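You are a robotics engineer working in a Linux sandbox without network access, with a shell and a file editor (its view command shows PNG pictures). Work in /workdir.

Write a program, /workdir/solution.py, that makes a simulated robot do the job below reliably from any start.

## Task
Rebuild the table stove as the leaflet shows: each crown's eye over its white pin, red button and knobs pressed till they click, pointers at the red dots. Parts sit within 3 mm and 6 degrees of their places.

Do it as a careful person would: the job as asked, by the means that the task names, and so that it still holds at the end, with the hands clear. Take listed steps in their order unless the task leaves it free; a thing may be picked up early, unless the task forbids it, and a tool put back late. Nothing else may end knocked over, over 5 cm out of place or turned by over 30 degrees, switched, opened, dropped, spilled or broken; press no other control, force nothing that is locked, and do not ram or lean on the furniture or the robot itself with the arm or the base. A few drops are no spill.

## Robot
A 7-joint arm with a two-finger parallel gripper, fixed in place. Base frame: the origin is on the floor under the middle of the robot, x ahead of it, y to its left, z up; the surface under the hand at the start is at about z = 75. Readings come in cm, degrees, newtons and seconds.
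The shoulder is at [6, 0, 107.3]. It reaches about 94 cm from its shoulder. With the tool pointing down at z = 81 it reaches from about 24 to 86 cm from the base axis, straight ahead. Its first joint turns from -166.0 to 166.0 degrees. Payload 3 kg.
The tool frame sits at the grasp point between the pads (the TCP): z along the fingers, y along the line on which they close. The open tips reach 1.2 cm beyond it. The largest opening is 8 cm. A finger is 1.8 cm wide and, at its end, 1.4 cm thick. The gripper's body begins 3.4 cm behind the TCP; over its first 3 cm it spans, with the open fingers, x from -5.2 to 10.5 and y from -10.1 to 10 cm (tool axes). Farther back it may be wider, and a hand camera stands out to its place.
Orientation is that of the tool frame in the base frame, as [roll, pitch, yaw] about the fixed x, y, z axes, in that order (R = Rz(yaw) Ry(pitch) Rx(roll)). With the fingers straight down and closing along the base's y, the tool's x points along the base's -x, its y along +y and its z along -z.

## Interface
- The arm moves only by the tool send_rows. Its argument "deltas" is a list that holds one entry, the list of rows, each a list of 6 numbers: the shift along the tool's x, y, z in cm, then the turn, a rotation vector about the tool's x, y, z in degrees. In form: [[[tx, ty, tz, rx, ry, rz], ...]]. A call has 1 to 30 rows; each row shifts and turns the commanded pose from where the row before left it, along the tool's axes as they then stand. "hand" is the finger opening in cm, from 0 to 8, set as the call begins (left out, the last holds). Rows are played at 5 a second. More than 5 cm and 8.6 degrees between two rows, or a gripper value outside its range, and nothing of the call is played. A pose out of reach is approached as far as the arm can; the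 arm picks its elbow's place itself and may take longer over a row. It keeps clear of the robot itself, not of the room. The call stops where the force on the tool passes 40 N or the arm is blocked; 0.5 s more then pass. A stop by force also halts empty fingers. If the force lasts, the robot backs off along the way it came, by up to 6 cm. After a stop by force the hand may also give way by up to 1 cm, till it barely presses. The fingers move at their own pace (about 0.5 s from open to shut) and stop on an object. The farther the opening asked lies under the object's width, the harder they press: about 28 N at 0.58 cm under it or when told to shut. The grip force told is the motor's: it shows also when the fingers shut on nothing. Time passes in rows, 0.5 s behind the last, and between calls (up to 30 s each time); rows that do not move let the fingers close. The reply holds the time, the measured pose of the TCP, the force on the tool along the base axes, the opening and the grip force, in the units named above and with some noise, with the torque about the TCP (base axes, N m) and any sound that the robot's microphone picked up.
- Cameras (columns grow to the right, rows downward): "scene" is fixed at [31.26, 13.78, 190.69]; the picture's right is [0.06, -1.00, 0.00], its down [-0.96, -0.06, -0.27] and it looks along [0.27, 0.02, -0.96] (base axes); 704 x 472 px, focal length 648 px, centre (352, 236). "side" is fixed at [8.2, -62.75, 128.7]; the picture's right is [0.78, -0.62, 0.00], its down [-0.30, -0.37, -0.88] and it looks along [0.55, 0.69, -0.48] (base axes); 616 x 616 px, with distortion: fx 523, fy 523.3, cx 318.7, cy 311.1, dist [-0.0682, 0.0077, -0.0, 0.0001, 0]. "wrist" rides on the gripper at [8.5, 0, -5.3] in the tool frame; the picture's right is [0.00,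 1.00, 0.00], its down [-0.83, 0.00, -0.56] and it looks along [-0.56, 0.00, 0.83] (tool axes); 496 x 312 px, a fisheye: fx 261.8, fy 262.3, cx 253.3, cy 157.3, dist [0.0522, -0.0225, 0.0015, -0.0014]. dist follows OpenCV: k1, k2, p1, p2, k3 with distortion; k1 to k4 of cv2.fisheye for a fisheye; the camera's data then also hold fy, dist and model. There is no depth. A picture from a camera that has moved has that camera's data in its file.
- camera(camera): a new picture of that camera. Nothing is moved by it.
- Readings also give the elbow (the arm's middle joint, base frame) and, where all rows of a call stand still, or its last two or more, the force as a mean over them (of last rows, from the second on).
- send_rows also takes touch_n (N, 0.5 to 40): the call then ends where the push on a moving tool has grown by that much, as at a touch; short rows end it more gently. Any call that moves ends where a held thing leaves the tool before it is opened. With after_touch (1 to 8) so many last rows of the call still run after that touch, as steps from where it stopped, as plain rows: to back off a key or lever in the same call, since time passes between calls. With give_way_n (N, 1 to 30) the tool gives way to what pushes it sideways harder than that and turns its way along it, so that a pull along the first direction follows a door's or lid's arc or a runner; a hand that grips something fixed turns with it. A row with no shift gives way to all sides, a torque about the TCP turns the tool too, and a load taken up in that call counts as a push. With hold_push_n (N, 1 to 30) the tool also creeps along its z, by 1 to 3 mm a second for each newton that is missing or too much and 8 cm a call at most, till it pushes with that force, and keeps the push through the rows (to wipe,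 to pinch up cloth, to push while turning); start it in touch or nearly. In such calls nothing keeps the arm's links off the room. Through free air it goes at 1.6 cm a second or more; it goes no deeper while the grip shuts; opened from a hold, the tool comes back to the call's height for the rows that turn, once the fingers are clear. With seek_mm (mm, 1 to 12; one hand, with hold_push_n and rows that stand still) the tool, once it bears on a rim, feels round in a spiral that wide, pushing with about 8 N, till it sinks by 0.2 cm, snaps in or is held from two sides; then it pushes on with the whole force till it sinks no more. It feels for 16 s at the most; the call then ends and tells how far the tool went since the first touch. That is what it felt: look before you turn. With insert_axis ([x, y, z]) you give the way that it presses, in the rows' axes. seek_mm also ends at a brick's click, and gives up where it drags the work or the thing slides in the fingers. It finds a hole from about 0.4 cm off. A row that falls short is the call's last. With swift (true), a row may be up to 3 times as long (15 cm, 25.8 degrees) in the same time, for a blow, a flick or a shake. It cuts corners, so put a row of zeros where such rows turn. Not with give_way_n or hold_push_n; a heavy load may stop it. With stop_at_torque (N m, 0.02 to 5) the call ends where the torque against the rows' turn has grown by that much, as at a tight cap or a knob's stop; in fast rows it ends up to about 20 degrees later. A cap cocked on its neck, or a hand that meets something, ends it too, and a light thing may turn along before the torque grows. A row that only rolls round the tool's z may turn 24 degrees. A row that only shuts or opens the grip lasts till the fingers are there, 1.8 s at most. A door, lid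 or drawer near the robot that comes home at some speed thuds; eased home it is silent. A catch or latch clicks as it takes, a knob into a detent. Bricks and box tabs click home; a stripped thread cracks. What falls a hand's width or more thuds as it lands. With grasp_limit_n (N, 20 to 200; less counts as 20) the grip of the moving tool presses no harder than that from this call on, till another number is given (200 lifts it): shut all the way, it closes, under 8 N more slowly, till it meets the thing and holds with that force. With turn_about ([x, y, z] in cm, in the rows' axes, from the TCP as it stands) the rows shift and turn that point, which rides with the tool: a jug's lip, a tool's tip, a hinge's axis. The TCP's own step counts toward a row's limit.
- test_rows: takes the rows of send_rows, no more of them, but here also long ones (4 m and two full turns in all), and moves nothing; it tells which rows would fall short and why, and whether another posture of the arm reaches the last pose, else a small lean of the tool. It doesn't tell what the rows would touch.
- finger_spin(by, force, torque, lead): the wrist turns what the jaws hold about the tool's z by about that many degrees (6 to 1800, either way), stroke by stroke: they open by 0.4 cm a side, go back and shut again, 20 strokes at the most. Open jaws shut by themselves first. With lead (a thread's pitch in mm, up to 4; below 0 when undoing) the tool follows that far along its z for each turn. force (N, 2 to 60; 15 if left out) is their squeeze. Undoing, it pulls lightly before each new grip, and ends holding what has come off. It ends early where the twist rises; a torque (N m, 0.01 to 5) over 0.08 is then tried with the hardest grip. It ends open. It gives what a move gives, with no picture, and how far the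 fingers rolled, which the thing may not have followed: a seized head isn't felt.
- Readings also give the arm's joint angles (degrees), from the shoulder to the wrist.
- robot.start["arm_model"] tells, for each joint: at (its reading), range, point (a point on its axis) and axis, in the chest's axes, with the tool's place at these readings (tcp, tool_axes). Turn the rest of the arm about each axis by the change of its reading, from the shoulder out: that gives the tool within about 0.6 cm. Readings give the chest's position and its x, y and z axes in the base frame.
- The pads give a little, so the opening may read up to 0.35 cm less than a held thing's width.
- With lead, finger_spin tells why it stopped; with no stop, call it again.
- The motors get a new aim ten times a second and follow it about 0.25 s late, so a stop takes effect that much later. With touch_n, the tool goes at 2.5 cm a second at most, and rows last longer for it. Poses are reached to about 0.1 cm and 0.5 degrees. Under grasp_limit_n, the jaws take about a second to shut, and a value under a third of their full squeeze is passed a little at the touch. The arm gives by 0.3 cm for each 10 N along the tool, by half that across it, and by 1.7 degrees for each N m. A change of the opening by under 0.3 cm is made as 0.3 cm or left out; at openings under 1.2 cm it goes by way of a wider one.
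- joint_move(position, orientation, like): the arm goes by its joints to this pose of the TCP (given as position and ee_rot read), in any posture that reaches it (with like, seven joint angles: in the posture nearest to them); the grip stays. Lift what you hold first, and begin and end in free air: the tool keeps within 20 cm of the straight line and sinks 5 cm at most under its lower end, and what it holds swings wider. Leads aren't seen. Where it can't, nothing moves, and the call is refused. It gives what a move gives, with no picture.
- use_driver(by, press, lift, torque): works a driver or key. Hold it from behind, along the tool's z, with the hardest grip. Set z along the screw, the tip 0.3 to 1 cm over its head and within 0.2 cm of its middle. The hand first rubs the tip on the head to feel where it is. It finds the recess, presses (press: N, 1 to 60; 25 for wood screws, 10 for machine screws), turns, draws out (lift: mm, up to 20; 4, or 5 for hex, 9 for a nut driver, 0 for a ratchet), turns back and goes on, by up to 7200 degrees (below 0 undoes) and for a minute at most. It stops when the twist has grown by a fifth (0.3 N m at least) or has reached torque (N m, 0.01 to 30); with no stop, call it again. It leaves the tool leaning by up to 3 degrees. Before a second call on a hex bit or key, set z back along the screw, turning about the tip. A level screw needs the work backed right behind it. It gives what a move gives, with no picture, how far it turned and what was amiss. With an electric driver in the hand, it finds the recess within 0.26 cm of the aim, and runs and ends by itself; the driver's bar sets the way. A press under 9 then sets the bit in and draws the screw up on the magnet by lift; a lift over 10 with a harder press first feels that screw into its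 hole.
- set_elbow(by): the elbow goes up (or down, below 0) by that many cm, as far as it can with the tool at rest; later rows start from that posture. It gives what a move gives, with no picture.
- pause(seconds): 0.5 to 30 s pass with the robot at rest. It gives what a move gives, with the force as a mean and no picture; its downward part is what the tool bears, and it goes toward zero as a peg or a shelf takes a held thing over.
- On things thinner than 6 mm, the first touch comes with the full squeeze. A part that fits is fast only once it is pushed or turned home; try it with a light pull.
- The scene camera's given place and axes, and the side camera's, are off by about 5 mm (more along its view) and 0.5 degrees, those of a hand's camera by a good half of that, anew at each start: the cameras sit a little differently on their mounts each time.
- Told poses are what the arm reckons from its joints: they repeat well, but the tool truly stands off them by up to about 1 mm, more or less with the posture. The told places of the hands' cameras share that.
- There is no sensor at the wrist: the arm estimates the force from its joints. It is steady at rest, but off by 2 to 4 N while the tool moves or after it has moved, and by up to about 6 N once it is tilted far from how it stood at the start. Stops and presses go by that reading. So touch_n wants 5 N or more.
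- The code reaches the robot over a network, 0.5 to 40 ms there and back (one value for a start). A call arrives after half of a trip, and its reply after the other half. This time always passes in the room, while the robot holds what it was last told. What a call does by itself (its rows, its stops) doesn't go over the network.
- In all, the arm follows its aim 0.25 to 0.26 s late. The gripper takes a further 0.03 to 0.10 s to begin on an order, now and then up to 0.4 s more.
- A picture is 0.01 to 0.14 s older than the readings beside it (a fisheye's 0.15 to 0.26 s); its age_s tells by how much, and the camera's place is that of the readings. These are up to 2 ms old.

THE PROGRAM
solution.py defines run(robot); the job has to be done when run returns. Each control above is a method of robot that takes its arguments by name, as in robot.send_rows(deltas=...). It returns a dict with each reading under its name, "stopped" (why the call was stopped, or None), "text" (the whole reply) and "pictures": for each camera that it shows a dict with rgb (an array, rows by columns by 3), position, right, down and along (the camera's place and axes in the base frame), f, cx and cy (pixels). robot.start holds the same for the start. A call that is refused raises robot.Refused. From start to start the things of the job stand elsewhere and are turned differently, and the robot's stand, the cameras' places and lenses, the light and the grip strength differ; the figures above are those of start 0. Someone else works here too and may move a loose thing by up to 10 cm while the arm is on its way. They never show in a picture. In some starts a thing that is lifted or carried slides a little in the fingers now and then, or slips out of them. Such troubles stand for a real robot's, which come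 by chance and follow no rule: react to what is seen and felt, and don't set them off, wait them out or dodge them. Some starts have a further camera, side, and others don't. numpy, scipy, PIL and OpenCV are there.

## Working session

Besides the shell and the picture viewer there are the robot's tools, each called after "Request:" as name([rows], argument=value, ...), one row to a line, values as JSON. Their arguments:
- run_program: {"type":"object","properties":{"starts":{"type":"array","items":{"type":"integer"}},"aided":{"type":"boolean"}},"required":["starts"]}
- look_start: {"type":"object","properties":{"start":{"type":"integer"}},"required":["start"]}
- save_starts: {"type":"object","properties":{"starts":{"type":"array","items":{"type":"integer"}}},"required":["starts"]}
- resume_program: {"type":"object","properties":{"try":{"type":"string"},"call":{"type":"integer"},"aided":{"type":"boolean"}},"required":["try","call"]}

Start 0 reads:
clock: 0.0
position: [38.87, -9.5, 111.0]
ee_rot: [179.9, 0.1, 180.0]
force: [0.0, 0.0, 0.0]
ft_torque: [0.0, 0.0, 0.0]
grip_width: 8.0
finger_force: 0.1
joint angles: [-14.5, -39.1, -1.4, 149.0, -0.8, 70.0, -15.3]
elbow: [-7.2, 3.21, 137.02]
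chest position: [0.02, -0.0, 107.32]
chest axes: [[1.0, 0.0004, 0.0], [-0.0004, 1.0, 0.0], [0.0, 0.0, 1.0]]
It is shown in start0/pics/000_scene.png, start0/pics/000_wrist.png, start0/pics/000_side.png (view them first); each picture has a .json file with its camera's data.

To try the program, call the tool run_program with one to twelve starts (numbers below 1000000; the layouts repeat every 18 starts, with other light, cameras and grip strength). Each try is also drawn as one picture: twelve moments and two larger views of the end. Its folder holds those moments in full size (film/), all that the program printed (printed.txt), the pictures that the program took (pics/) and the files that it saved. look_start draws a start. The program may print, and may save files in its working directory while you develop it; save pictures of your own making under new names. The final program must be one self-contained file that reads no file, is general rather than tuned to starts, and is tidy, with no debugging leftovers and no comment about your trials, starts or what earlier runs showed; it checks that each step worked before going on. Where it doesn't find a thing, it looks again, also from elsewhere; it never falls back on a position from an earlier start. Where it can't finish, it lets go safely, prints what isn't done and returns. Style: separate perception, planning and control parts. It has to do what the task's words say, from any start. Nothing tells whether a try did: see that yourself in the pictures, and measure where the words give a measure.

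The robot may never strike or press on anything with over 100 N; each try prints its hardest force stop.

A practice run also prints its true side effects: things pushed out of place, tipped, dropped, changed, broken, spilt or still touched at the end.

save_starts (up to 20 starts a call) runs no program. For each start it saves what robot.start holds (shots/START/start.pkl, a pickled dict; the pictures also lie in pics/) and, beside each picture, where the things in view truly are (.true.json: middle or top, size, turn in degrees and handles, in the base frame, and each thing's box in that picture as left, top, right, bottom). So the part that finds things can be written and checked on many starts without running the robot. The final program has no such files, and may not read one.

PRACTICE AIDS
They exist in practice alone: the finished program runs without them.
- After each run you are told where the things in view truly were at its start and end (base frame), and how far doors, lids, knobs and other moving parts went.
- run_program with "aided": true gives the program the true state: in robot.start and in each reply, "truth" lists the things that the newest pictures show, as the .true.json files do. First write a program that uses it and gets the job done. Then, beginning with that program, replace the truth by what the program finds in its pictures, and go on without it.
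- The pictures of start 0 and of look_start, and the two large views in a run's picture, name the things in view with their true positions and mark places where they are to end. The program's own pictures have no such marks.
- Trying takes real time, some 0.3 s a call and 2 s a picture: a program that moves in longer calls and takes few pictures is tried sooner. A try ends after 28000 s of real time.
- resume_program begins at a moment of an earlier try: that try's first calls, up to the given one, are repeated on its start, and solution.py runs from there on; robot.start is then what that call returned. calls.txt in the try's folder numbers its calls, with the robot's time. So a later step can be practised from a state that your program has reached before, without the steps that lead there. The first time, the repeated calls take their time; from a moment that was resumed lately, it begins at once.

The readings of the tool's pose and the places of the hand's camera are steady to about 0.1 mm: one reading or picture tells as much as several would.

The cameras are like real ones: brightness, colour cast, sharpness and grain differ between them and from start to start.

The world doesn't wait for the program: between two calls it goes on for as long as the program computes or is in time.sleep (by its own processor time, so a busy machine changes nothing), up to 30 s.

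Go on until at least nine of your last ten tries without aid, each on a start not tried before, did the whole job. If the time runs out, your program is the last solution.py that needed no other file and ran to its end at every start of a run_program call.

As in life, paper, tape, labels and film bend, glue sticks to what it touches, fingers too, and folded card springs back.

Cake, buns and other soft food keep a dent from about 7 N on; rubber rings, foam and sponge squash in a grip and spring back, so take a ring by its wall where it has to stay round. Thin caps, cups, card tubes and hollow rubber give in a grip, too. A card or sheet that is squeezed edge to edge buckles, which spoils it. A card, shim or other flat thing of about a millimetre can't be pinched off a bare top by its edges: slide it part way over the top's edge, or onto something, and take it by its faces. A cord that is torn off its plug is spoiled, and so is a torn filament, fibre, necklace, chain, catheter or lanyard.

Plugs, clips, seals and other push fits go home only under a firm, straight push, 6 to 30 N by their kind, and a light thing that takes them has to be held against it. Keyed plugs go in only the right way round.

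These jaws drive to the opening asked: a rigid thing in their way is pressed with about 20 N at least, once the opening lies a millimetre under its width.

```bash
cd /workdir; ls -laR . | head -50; cat start0/pics/*.json; nproc; free -g; python3 -c "import cv2, numpy, scipy; print(cv2.__version__, numpy.__version__, scipy.__version__)"
```

```text
.:
total 16
drwxr-xr-x  4 agent agent 4096 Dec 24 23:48 .
drwxr-xr-x 22 root  root  4096 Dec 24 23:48 ..
drwxr-xr-x  2 agent agent 4096 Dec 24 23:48 pics
drwxr-xr-x  3 agent agent 4096 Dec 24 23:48 start0

./pics:
total 8
drwxr-xr-x 2 agent agent 4096 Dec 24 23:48 .
drwxr-xr-x 4 agent agent 4096 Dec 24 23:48 ..

./start0:
total 12
drwxr-xr-x 3 agent agent 4096 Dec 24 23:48 .
drwxr-xr-x 4 agent agent 4096 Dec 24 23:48 ..
drwxr-xr-x 2 agent agent 4096 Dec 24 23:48 pics

./start0/pics:
total 1308
drwxr-xr-x 2 agent agent   4096 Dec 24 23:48 .
drwxr-xr-x 3 agent agent   4096 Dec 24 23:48 ..
-rw-r--r-- 1 agent agent    195 Jan  1  1970 000_scene.json
-rw-r--r-- 1 agent agent 533217 Jan  1  1970 000_scene.png
-rw-r--r-- 1 agent agent    269 Jan  1  1970 000_side.json
-rw-r--r-- 1 agent agent 513923 Jan  1  1970 000_side.png
-rw-r--r-- 1 agent agent    272 Jan  1  1970 000_wrist.json
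-rw-r--r-- 1 agent agent 265123 Jan  1  1970 000_wrist.png
{"position": [31.26, 13.78, 190.69], "right": [0.0625, -0.998, 0.0], "down": [-0.9598, -0.0601, -0.2743], "along": [0.2738, 0.0171, -0.9616], "f": 648.4, "cx": 352.0, "cy": 236.0, "age_s": 0.053}{"position": [8.2, -62.75, 128.7], "right": [0.7829, -0.6222, 0.0], "down": [-0.2965, -0.3731, -0.8791], "along": [0.547, 0.6882, -0.4765], "f": 523.0, "cx": 318.7, "cy": 311.1, "fy": 523.3, "dist": [-0.0682, 0.0077, -0.0, 0.0001, 0], "model": "radial", "age_s": 0.047}{"position": [30.33, -9.45, 116.28], "right": [0.0009, 1.0, -0.0003], "down": [0.8259, -0.0005, 0.5639], "along": [0.5639, -0.0007, -0.8259], "f": 261.8, "cx": 253.3, "cy": 157.3, "fy": 262.3, "dist": [0.0522, -0.0225, 0.0015, -0.0014], "model": "fisheye", "age_s": 0.194}2
               total        used        free      shared  buff/cache   available
Mem:               3           0           3           0           0           3
Swap:              0           0           0
4.12.0 2.3.5 1.16.1
```

View /workdir/start0/pics/000_scene.png

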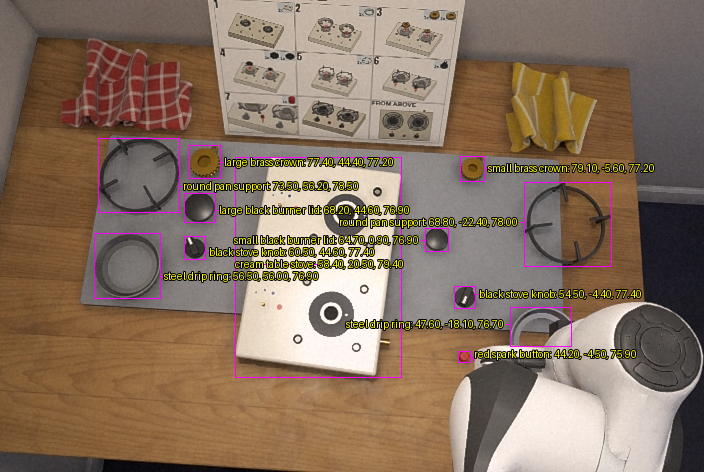

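View /workdir/start0/pics/000_wrist.png

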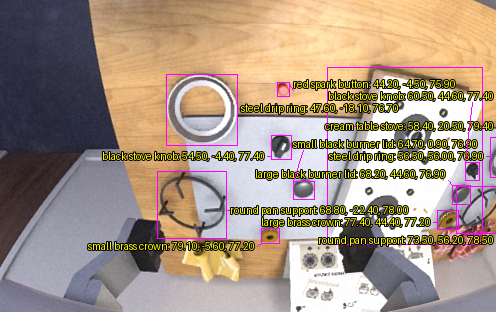

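View /workdir/start0/pics/000_side.png

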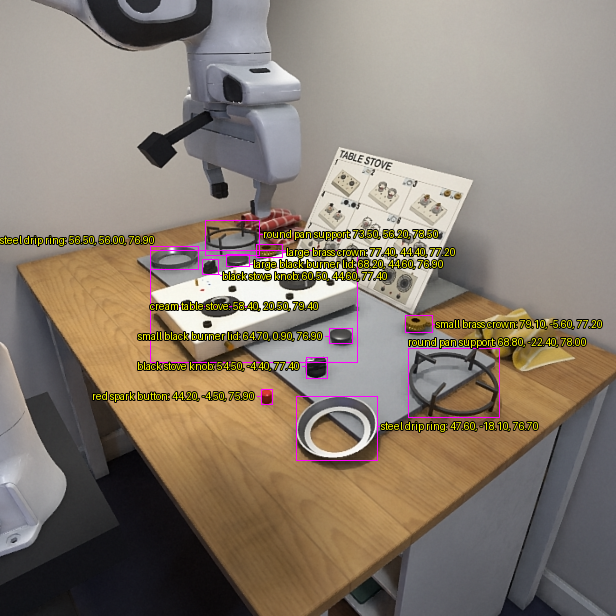

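Request:
save_starts(starts=[0,1,2,3,4,5,6,7,8,9,10,11,12,13,14,15,16,17])

```text
shots/0: start.pkl, pics/000_scene.true.json, pics/000_wrist.true.json, pics/000_side.true.json
shots/1: start.pkl, pics/000_scene.true.json, pics/000_wrist.true.json, pics/000_side.true.json
shots/2: start.pkl, pics/000_scene.true.json, pics/000_wrist.true.json, pics/000_side.true.json
shots/3: start.pkl, pics/000_scene.true.json, pics/000_wrist.true.json, pics/000_side.true.json
shots/4: start.pkl, pics/000_scene.true.json, pics/000_wrist.true.json, pics/000_side.true.json
shots/5: start.pkl, pics/000_scene.true.json, pics/000_wrist.true.json, pics/000_side.true.json
shots/6: start.pkl, pics/000_scene.true.json, pics/000_wrist.true.json, pics/000_side.true.json
shots/7: start.pkl, pics/000_scene.true.json, pics/000_wrist.true.json, pics/000_side.true.json
shots/8: start.pkl, pics/000_scene.true.json, pics/000_wrist.true.json, pics/000_side.true.json
shots/9: start.pkl, pics/000_scene.true.json, pics/000_wrist.true.json, pics/000_side.true.json
shots/10: start.pkl, pics/000_scene.true.json, pics/000_wrist.true.json, pics/000_side.true.json
shots/11: start.pkl, pics/000_scene.true.json, pics/000_wrist.true.json, pics/000_side.true.json
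shots/12: start.pkl, pics/000_scene.true.json, pics/000_wrist.true.json, pics/000_side.true.json
shots/13: start.pkl, pics/000_scene.true.json, pics/000_wrist.true.json, pics/000_side.true.json
shots/14: start.pkl, pics/000_scene.true.json, pics/000_wrist.true.json, pics/000_side.true.json
shots/15: start.pkl, pics/000_scene.true.json, pics/000_wrist.true.json, pics/000_side.true.json
shots/16: start.pkl, pics/000_scene.true.json, pics/000_wrist.true.json, pics/000_side.true.json
shots/17: start.pkl, pics/000_scene.true.json, pics/000_wrist.true.json, pics/000_side.true.json
```

```bash
cd /workdir; ls -la shots/0 shots/0/pics; cat shots/0/pics/000_scene.true.json; python3 -c "
import pickle
s=pickle.load(open('shots/0/start.pkl','rb'))
for k,v in s.items():
    if k=='pictures':
        for c,p in v.items():
            print(c,{a:(b if a!='rgb' else b.shape) for a,b in p.items()})
    else: print(k,v)
"
```

```text
shots/0:
total 2556
drwxr-xr-x  3 agent agent    4096 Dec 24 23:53 .
drwxr-xr-x 20 agent agent    4096 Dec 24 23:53 ..
drwxr-xr-x  2 agent agent    4096 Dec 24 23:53 pics
-rw-r--r--  1 agent agent 2602736 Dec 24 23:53 start.pkl

shots/0/pics:
total 1324
drwxr-xr-x 2 agent agent   4096 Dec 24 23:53 .
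drwxr-xr-x 3 agent agent   4096 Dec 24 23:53 ..
-rw-r--r-- 1 agent agent    195 Jan  1  1970 000_scene.json
-rw-r--r-- 1 agent agent 539155 Jan  1  1970 000_scene.png
-rw-r--r-- 1 agent agent   2059 Jan  1  1970 000_scene.true.json
-rw-r--r-- 1 agent agent    269 Jan  1  1970 000_side.json
-rw-r--r-- 1 agent agent 516379 Jan  1  1970 000_side.png
-rw-r--r-- 1 agent agent   2061 Jan  1  1970 000_side.true.json
-rw-r--r-- 1 agent agent    272 Jan  1  1970 000_wrist.json
-rw-r--r-- 1 agent agent 259580 Jan  1  1970 000_wrist.png
-rw-r--r-- 1 agent agent   2057 Jan  1  1970 000_wrist.true.json
{"time_s": 0.0, "things": [{"name": "cream table stove", "centre": [58.4, 20.5, 79.4], "size": [36.0, 25.6, 7.6], "yaw": 176.0, "tilt": 2, "foot_top_z": [74.9, 84.0], "box": [235, 157, 401, 377]}, {"name": "steel drip ring", "centre": [56.5, 56.0, 76.9], "size": [11.9, 11.6, 1.5], "yaw": -90.0, "tilt": 0, "foot_top_z": [76.2, 77.7], "box": [94, 233, 160, 298]}, {"name": "large brass crown", "centre": [77.4, 44.4, 77.2], "size": [5.6, 6.7, 2.1], "yaw": -115.0, "tilt": 0, "foot_top_z": [76.2, 78.3], "box": [189, 145, 220, 178]}, {"name": "large black burner lid", "centre": [68.2, 44.6, 76.9], "size": [5.6, 5.6, 1.5], "yaw": -90.0, "tilt": 0, "foot_top_z": [76.2, 77.7], "box": [184, 193, 215, 222]}, {"name": "round pan support", "centre": [73.5, 56.2, 78.5], "size": [14.5, 14.5, 4.7], "yaw": -100.0, "tilt": 0, "foot_top_z": [76.2, 80.9], "box": [98, 138, 179, 212]}, {"name": "steel drip ring", "centre": [47.6, -18.1, 76.7], "size": [11.9, 11.6, 1.5], "yaw": -56.0, "tilt": 10, "foot_top_z": [74.4, 78.9], "box": [510, 307, 571, 346]}, {"name": "small brass crown", "centre": [79.1, -5.6, 77.2], "size": [4.2, 5.3, 2.1], "yaw": -124.0, "tilt": 0, "foot_top_z": [76.2, 78.3], "box": [460, 156, 484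, 181]}, {"name": "small black burner lid", "centre": [64.7, 0.9, 76.9], "size": [4.2, 4.2, 1.5], "yaw": -163.0, "tilt": 0, "foot_top_z": [76.2, 77.7], "box": [425, 228, 448, 251]}, {"name": "round pan support", "centre": [68.8, -22.4, 78.0], "size": [14.5, 14.5, 4.7], "yaw": 57.0, "tilt": 7, "foot_top_z": [74.7, 81.2], "box": [524, 182, 611, 266]}, {"name": "black stove knob", "centre": [60.5, 44.6, 77.4], "size": [3.6, 3.4, 2.5], "yaw": -60.0, "tilt": 0, "foot_top_z": [76.2, 78.7], "box": [184, 236, 205, 259]}, {"name": "black stove knob", "centre": [54.5, -4.4, 77.4], "size": [3.6, 3.4, 2.5], "yaw": 69.0, "tilt": 0, "foot_top_z": [76.2, 78.7], "box": [454, 286, 475, 308]}, {"name": "red spark button", "centre": [44.2, -4.5, 75.9], "size": [1.8, 1.8, 1.8], "yaw": -118.0, "tilt": 0, "foot_top_z": [75.0, 76.8], "box": [458, 351, 470, 362]}]}stopped None
text clock: 0.0
position: [38.87, -9.5, 111.0]
ee_rot: [179.9, 0.1, 180.0]
force: [0.0, 0.0, 0.0]
ft_torque: [0.0, 0.0, 0.0]
grip_width: 8.0
finger_force: 0.1
joint angles: [-14.5, -39.1, -1.4, 149.0, -0.8, 70.0, -15.3]
elbow: [-7.2, 3.21, 137.02]
chest position: [0.02, -0.0, 107.32]
chest axes: [[1.0, 0.0004, 0.0], [-0.0004, 1.0, 0.0], [0.0, 0.0, 1.0]]
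clock 0.0
position [38.87, -9.5, 111.0]
ee_rot [179.9, 0.1, 180.0]
force [0.0, 0.0, 0.0]
ft_torque [0.0, 0.0, 0.0]
grip_width 8.0
finger_force 0.1
joint angles [-14.5, -39.1, -1.4, 149.0, -0.8, 70.0, -15.3]
elbow [-7.2, 3.21, 137.02]
chest position [0.02, -0.0, 107.32]
chest axes [[1.0, 0.0004, 0.0], [-0.0004, 1.0, 0.0], [0.0, 0.0, 1.0]]
scene {'position': array([ 31.26,  13.78, 190.69]), 'right': array([ 0.0625, -0.998 ,  0.    ]), 'down': array([-0.9598, -0.0601, -0.2743]), 'along': array([ 0.2738,  0.0171, -0.9616]), 'f': 648.4, 'cx': 352.0, 'cy': 236.0, 'age_s': 0.053, 'rgb': (472, 704, 3)}
wrist {'position': array([ 30.33,  -9.45, 116.28]), 'right': array([ 9.e-04,  1.e+00, -3.e-04]), 'down': array([ 8.259e-01, -5.000e-04,  5.639e-01]), 'along': array([ 5.639e-01, -7.000e-04, -8.259e-01]), 'f': 261.8, 'cx': 253.3, 'cy': 157.3, 'fy': 262.3, 'dist': array([ 0.0522, -0.0225,  0.0015, -0.0014]), 'model': 'fisheye', 'age_s': 0.194, 'rgb': (312, 496, 3)}
side {'position': array([  8.2 , -62.75, 128.7 ]), 'right': array([ 0.7829, -0.6222,  0.    ]), 'down': array([-0.2965, -0.3731, -0.8791]), 'along': array([ 0.547 ,  0.6882, -0.4765]), 'f': 523.0, 'cx': 318.7, 'cy': 311.1, 'fy': 523.3, 'dist': array([-0.0682,  0.0077, -0.    ,  0.0001,  0.    ]), 'model': 'radial', 'age_s': 0.047, 'rgb': (616, 616, 3)}
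arm_model {'at': [-14.52, -39.12, -1.38, 149.02, -0.84, 70.05, -15.26], 'range': [[-164.0, 164.0], [-99.0, 99.0], [-164.0, 164.0], [6.0, 174.0], [-164.0, 164.0], [-33.0, 179.0], [-209.0, 119.0]], 'point': [[6.0, 0.0, 0.0], [6.0, 0.0, 0.0], [-13.3, 5.0, 24.52], [-7.16, 3.2, 29.72], [30.35, -7.18, 24.41], [30.35, -7.18, 24.41], [38.85, -9.49, 13.71]], 'axis': [[0.0, 0.0, 1.0], [0.2507, 0.9681, 0.0], [-0.6108, 0.1582, 0.7758], [0.2688, 0.9631, 0.0152], [0.9071, -0.2478, -0.3404], [0.264, 0.9645, 0.0014], [0.0013, 0.0011, -1.0]], 'slides': [False, False, False, False, False, False, False], 'tcp': [38.86, -9.48, 3.71], 'tool_axes': [[-1.0, 0.0009, -0.0013], [0.0009, 1.0, 0.0011], [0.0013, 0.0011, -1.0]]}
```

```bash
cd /workdir; mkdir -p v; python3 -c "
import pickle,cv2,numpy as np,json
ims=[]
for i in range(18):
    s=pickle.load(open(f'shots/{i}/start.pkl','rb'))
    print(i,s['position'],s['ee_rot'],s['chest position'],{c:(p['rgb'].shape,p['position'].tolist(),p['f']) for c,p in s['pictures'].items()})
    im=s['pictures']['scene']['rgb'][:,:,::-1].copy()
    im=cv2.resize(im,(704,472))
    cv2.putText(im,str(i),(5,25),0,1,(0,255,255),2)
    ims.append(im)
for k in range(3):
    cv2.imwrite(f'v/m{k}.png',np.vstack([np.hstack(ims[6*k+2*j:6*k+2*j+2]) for j in range(3)]))
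"

```

```text
0 [38.87, -9.5, 111.0] [179.9, 0.1, 180.0] [0.02, -0.0, 107.32] {'scene': ((472, 704, 3), [31.26, 13.78, 190.69], 648.4), 'wrist': ((312, 496, 3), [30.33, -9.45, 116.28], 261.8), 'side': ((616, 616, 3), [8.2, -62.75, 128.7], 523.0)}
1 [41.88, 10.86, 109.72] [-179.9, 0.0, 180.0] [0.02, 0.0, 107.29] {'scene': ((472, 704, 3), [32.8, 16.85, 189.26], 648.4), 'wrist': ((312, 496, 3), [33.2, 10.87, 115.17], 261.8), 'side': ((616, 616, 3), [11.18, -60.75, 122.42], 515.8)}
2 [36.47, 11.84, 110.21] [180.0, 0.0, -179.9] [0.01, -0.02, 107.29] {'scene': ((472, 704, 3), [40.53, 20.79, 193.31], 648.4), 'wrist': ((312, 496, 3), [27.85, 11.8, 115.66], 261.8), 'side': ((616, 616, 3), [42.96, -79.25, 130.22], 582.2)}
3 [41.86, 24.59, 103.78] [-180.0, 0.0, 180.0] [-0.0, 0.0, 107.31] {'scene': ((472, 704, 3), [31.09, 10.73, 185.52], 648.4), 'wrist': ((312, 496, 3), [33.23, 24.53, 109.24], 261.8), 'side': ((616, 616, 3), [47.81, -42.77, 132.33], 502.3)}
4 [45.91, 31.22, 111.15] [180.0, 0.0, -180.0] [0.01, -0.01, 107.29] {'scene': ((472, 704, 3), [32.9, -7.34, 183.89], 609.2), 'wrist': ((312, 496, 3), [37.29, 31.27, 116.57], 261.8), 'side': ((616, 616, 3), [6.47, -56.32, 129.65], 519.6)}
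5 [38.61, 3.82, 110.16] [-179.8, -0.1, -179.9] [0.0, 0.0, 107.3] {'scene': ((472, 704, 3), [36.08, 8.27, 189.03], 648.4), 'wrist': ((312, 496, 3), [29.96, 3.78, 115.61], 261.8), 'side': ((616, 616, 3), [37.09, -69.76, 133.94], 585.6)}
6 [39.85, 27.37, 105.67] [180.0, 0.0, -179.9] [0.01, -0.0, 107.29] {'scene': ((472, 704, 3), [20.31, 13.46, 223.52], 648.4), 'wrist': ((312, 496, 3), [31.29, 27.35, 111.1], 261.8), 'side': ((616, 616, 3), [5.88, -70.07, 124.43], 523.5)}
7 [34.6, 34.0, 107.32] [180.0, 0.0, -179.9] [-0.0, 0.01, 107.3] {'scene': ((472, 704, 3), [55.57, -0.71, 195.25], 530.0), 'wrist': ((312, 496, 3), [25.97, 34.03, 112.79], 261.8), 'side': ((616, 616, 3), [-9.03, -53.79, 128.62], 503.3)}
8 [38.09, 23.79, 105.26] [-180.0, 0.0, -179.9] [0.0, -0.01, 107.3] {'scene': ((472, 704, 3), [36.94, 23.87, 192.18], 648.4), 'wrist': ((312, 496, 3), [29.52, 23.78, 110.71], 261.8), 'side': ((616, 616, 3), [6.02, -102.49, 143.63], 729.6)}
9 [51.67, -4.71, 102.76] [-180.0, 0.0, 180.0] [0.01, 0.01, 107.3] {'scene': ((472, 704, 3), [82.28, 26.15, 188.43], 630.3), 'wrist': ((312, 496, 3), [43.05, -4.74, 108.23], 261.8), 'side': ((616, 616, 3), [-7.6, -83.59, 137.88], 736.6)}
10 [30.4, 47.02, 108.54] [180.0, 0.0, -180.0] [0.01, -0.01, 107.31] {'scene': ((472, 704, 3), [23.73, 25.18, 188.79], 648.4), 'wrist': ((312, 496, 3), [21.75, 47.01, 114.01], 261.8), 'side': ((616, 616, 3), [-9.63, -52.84, 130.99], 528.4)}
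11 [42.32, 29.01, 109.15] [180.0, 0.0, 180.0] [0.0, 0.01, 107.3] {'scene': ((472, 704, 3), [32.15, 20.21, 193.02], 648.4), 'wrist': ((312, 496, 3), [33.73, 29.0, 114.6], 261.8), 'side': ((616, 616, 3), [92.79, -38.22, 124.91], 549.1)}
12 [31.31, 43.29, 110.91] [-180.0, 0.0, 180.0] [0.02, 0.02, 107.3] {'scene': ((472, 704, 3), [30.48, 36.23, 188.16], 648.4), 'wrist': ((312, 496, 3), [22.62, 43.29, 116.35], 261.8), 'side': ((616, 616, 3), [23.42, -70.53, 123.57], 571.2)}
13 [46.23, 14.68, 103.59] [-180.0, 0.0, -180.0] [-0.0, -0.0, 107.29] {'scene': ((472, 704, 3), [37.02, 13.12, 187.36], 648.4), 'wrist': ((312, 496, 3), [37.59, 14.68, 109.05], 261.8), 'side': ((616, 616, 3), [22.26, -95.25, 142.14], 782.3)}
14 [38.6, -1.75, 106.66] [179.9, -0.1, -180.0] [0.01, 0.0, 107.3] {'scene': ((472, 704, 3), [42.53, -2.89, 194.4], 648.4), 'wrist': ((312, 496, 3), [30.02, -1.77, 112.12], 261.8), 'side': ((616, 616, 3), [-19.88, -94.64, 139.09], 700.7)}
15 [47.82, 3.47, 103.21] [-180.0, 0.0, 180.0] [0.01, -0.01, 107.29] {'scene': ((472, 704, 3), [18.37, -9.58, 222.49], 648.4), 'wrist': ((312, 496, 3), [39.22, 3.45, 108.63], 261.8), 'side': ((616, 616, 3), [-12.14, -92.31, 133.5], 676.2)}
16 [37.0, -7.68, 112.34] [-180.0, 0.0, -180.0] [-0.01, 0.01, 107.3] {'scene': ((472, 704, 3), [36.32, 36.22, 190.39], 554.3), 'wrist': ((312, 496, 3), [28.36, -7.69, 117.76], 261.8), 'side': ((616, 616, 3), [15.47, -105.95, 141.51], 782.3)}
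17 [41.83, 24.61, 109.83] [180.0, 0.1, 180.0] [0.0, 0.01, 107.3] {'scene': ((472, 704, 3), [26.95, 20.82, 190.14], 648.4), 'wrist': ((312, 496, 3), [33.25, 24.57, 115.24], 261.8), 'side': ((616, 616, 3), [18.19, -69.1, 127.83], 525.1)}
```

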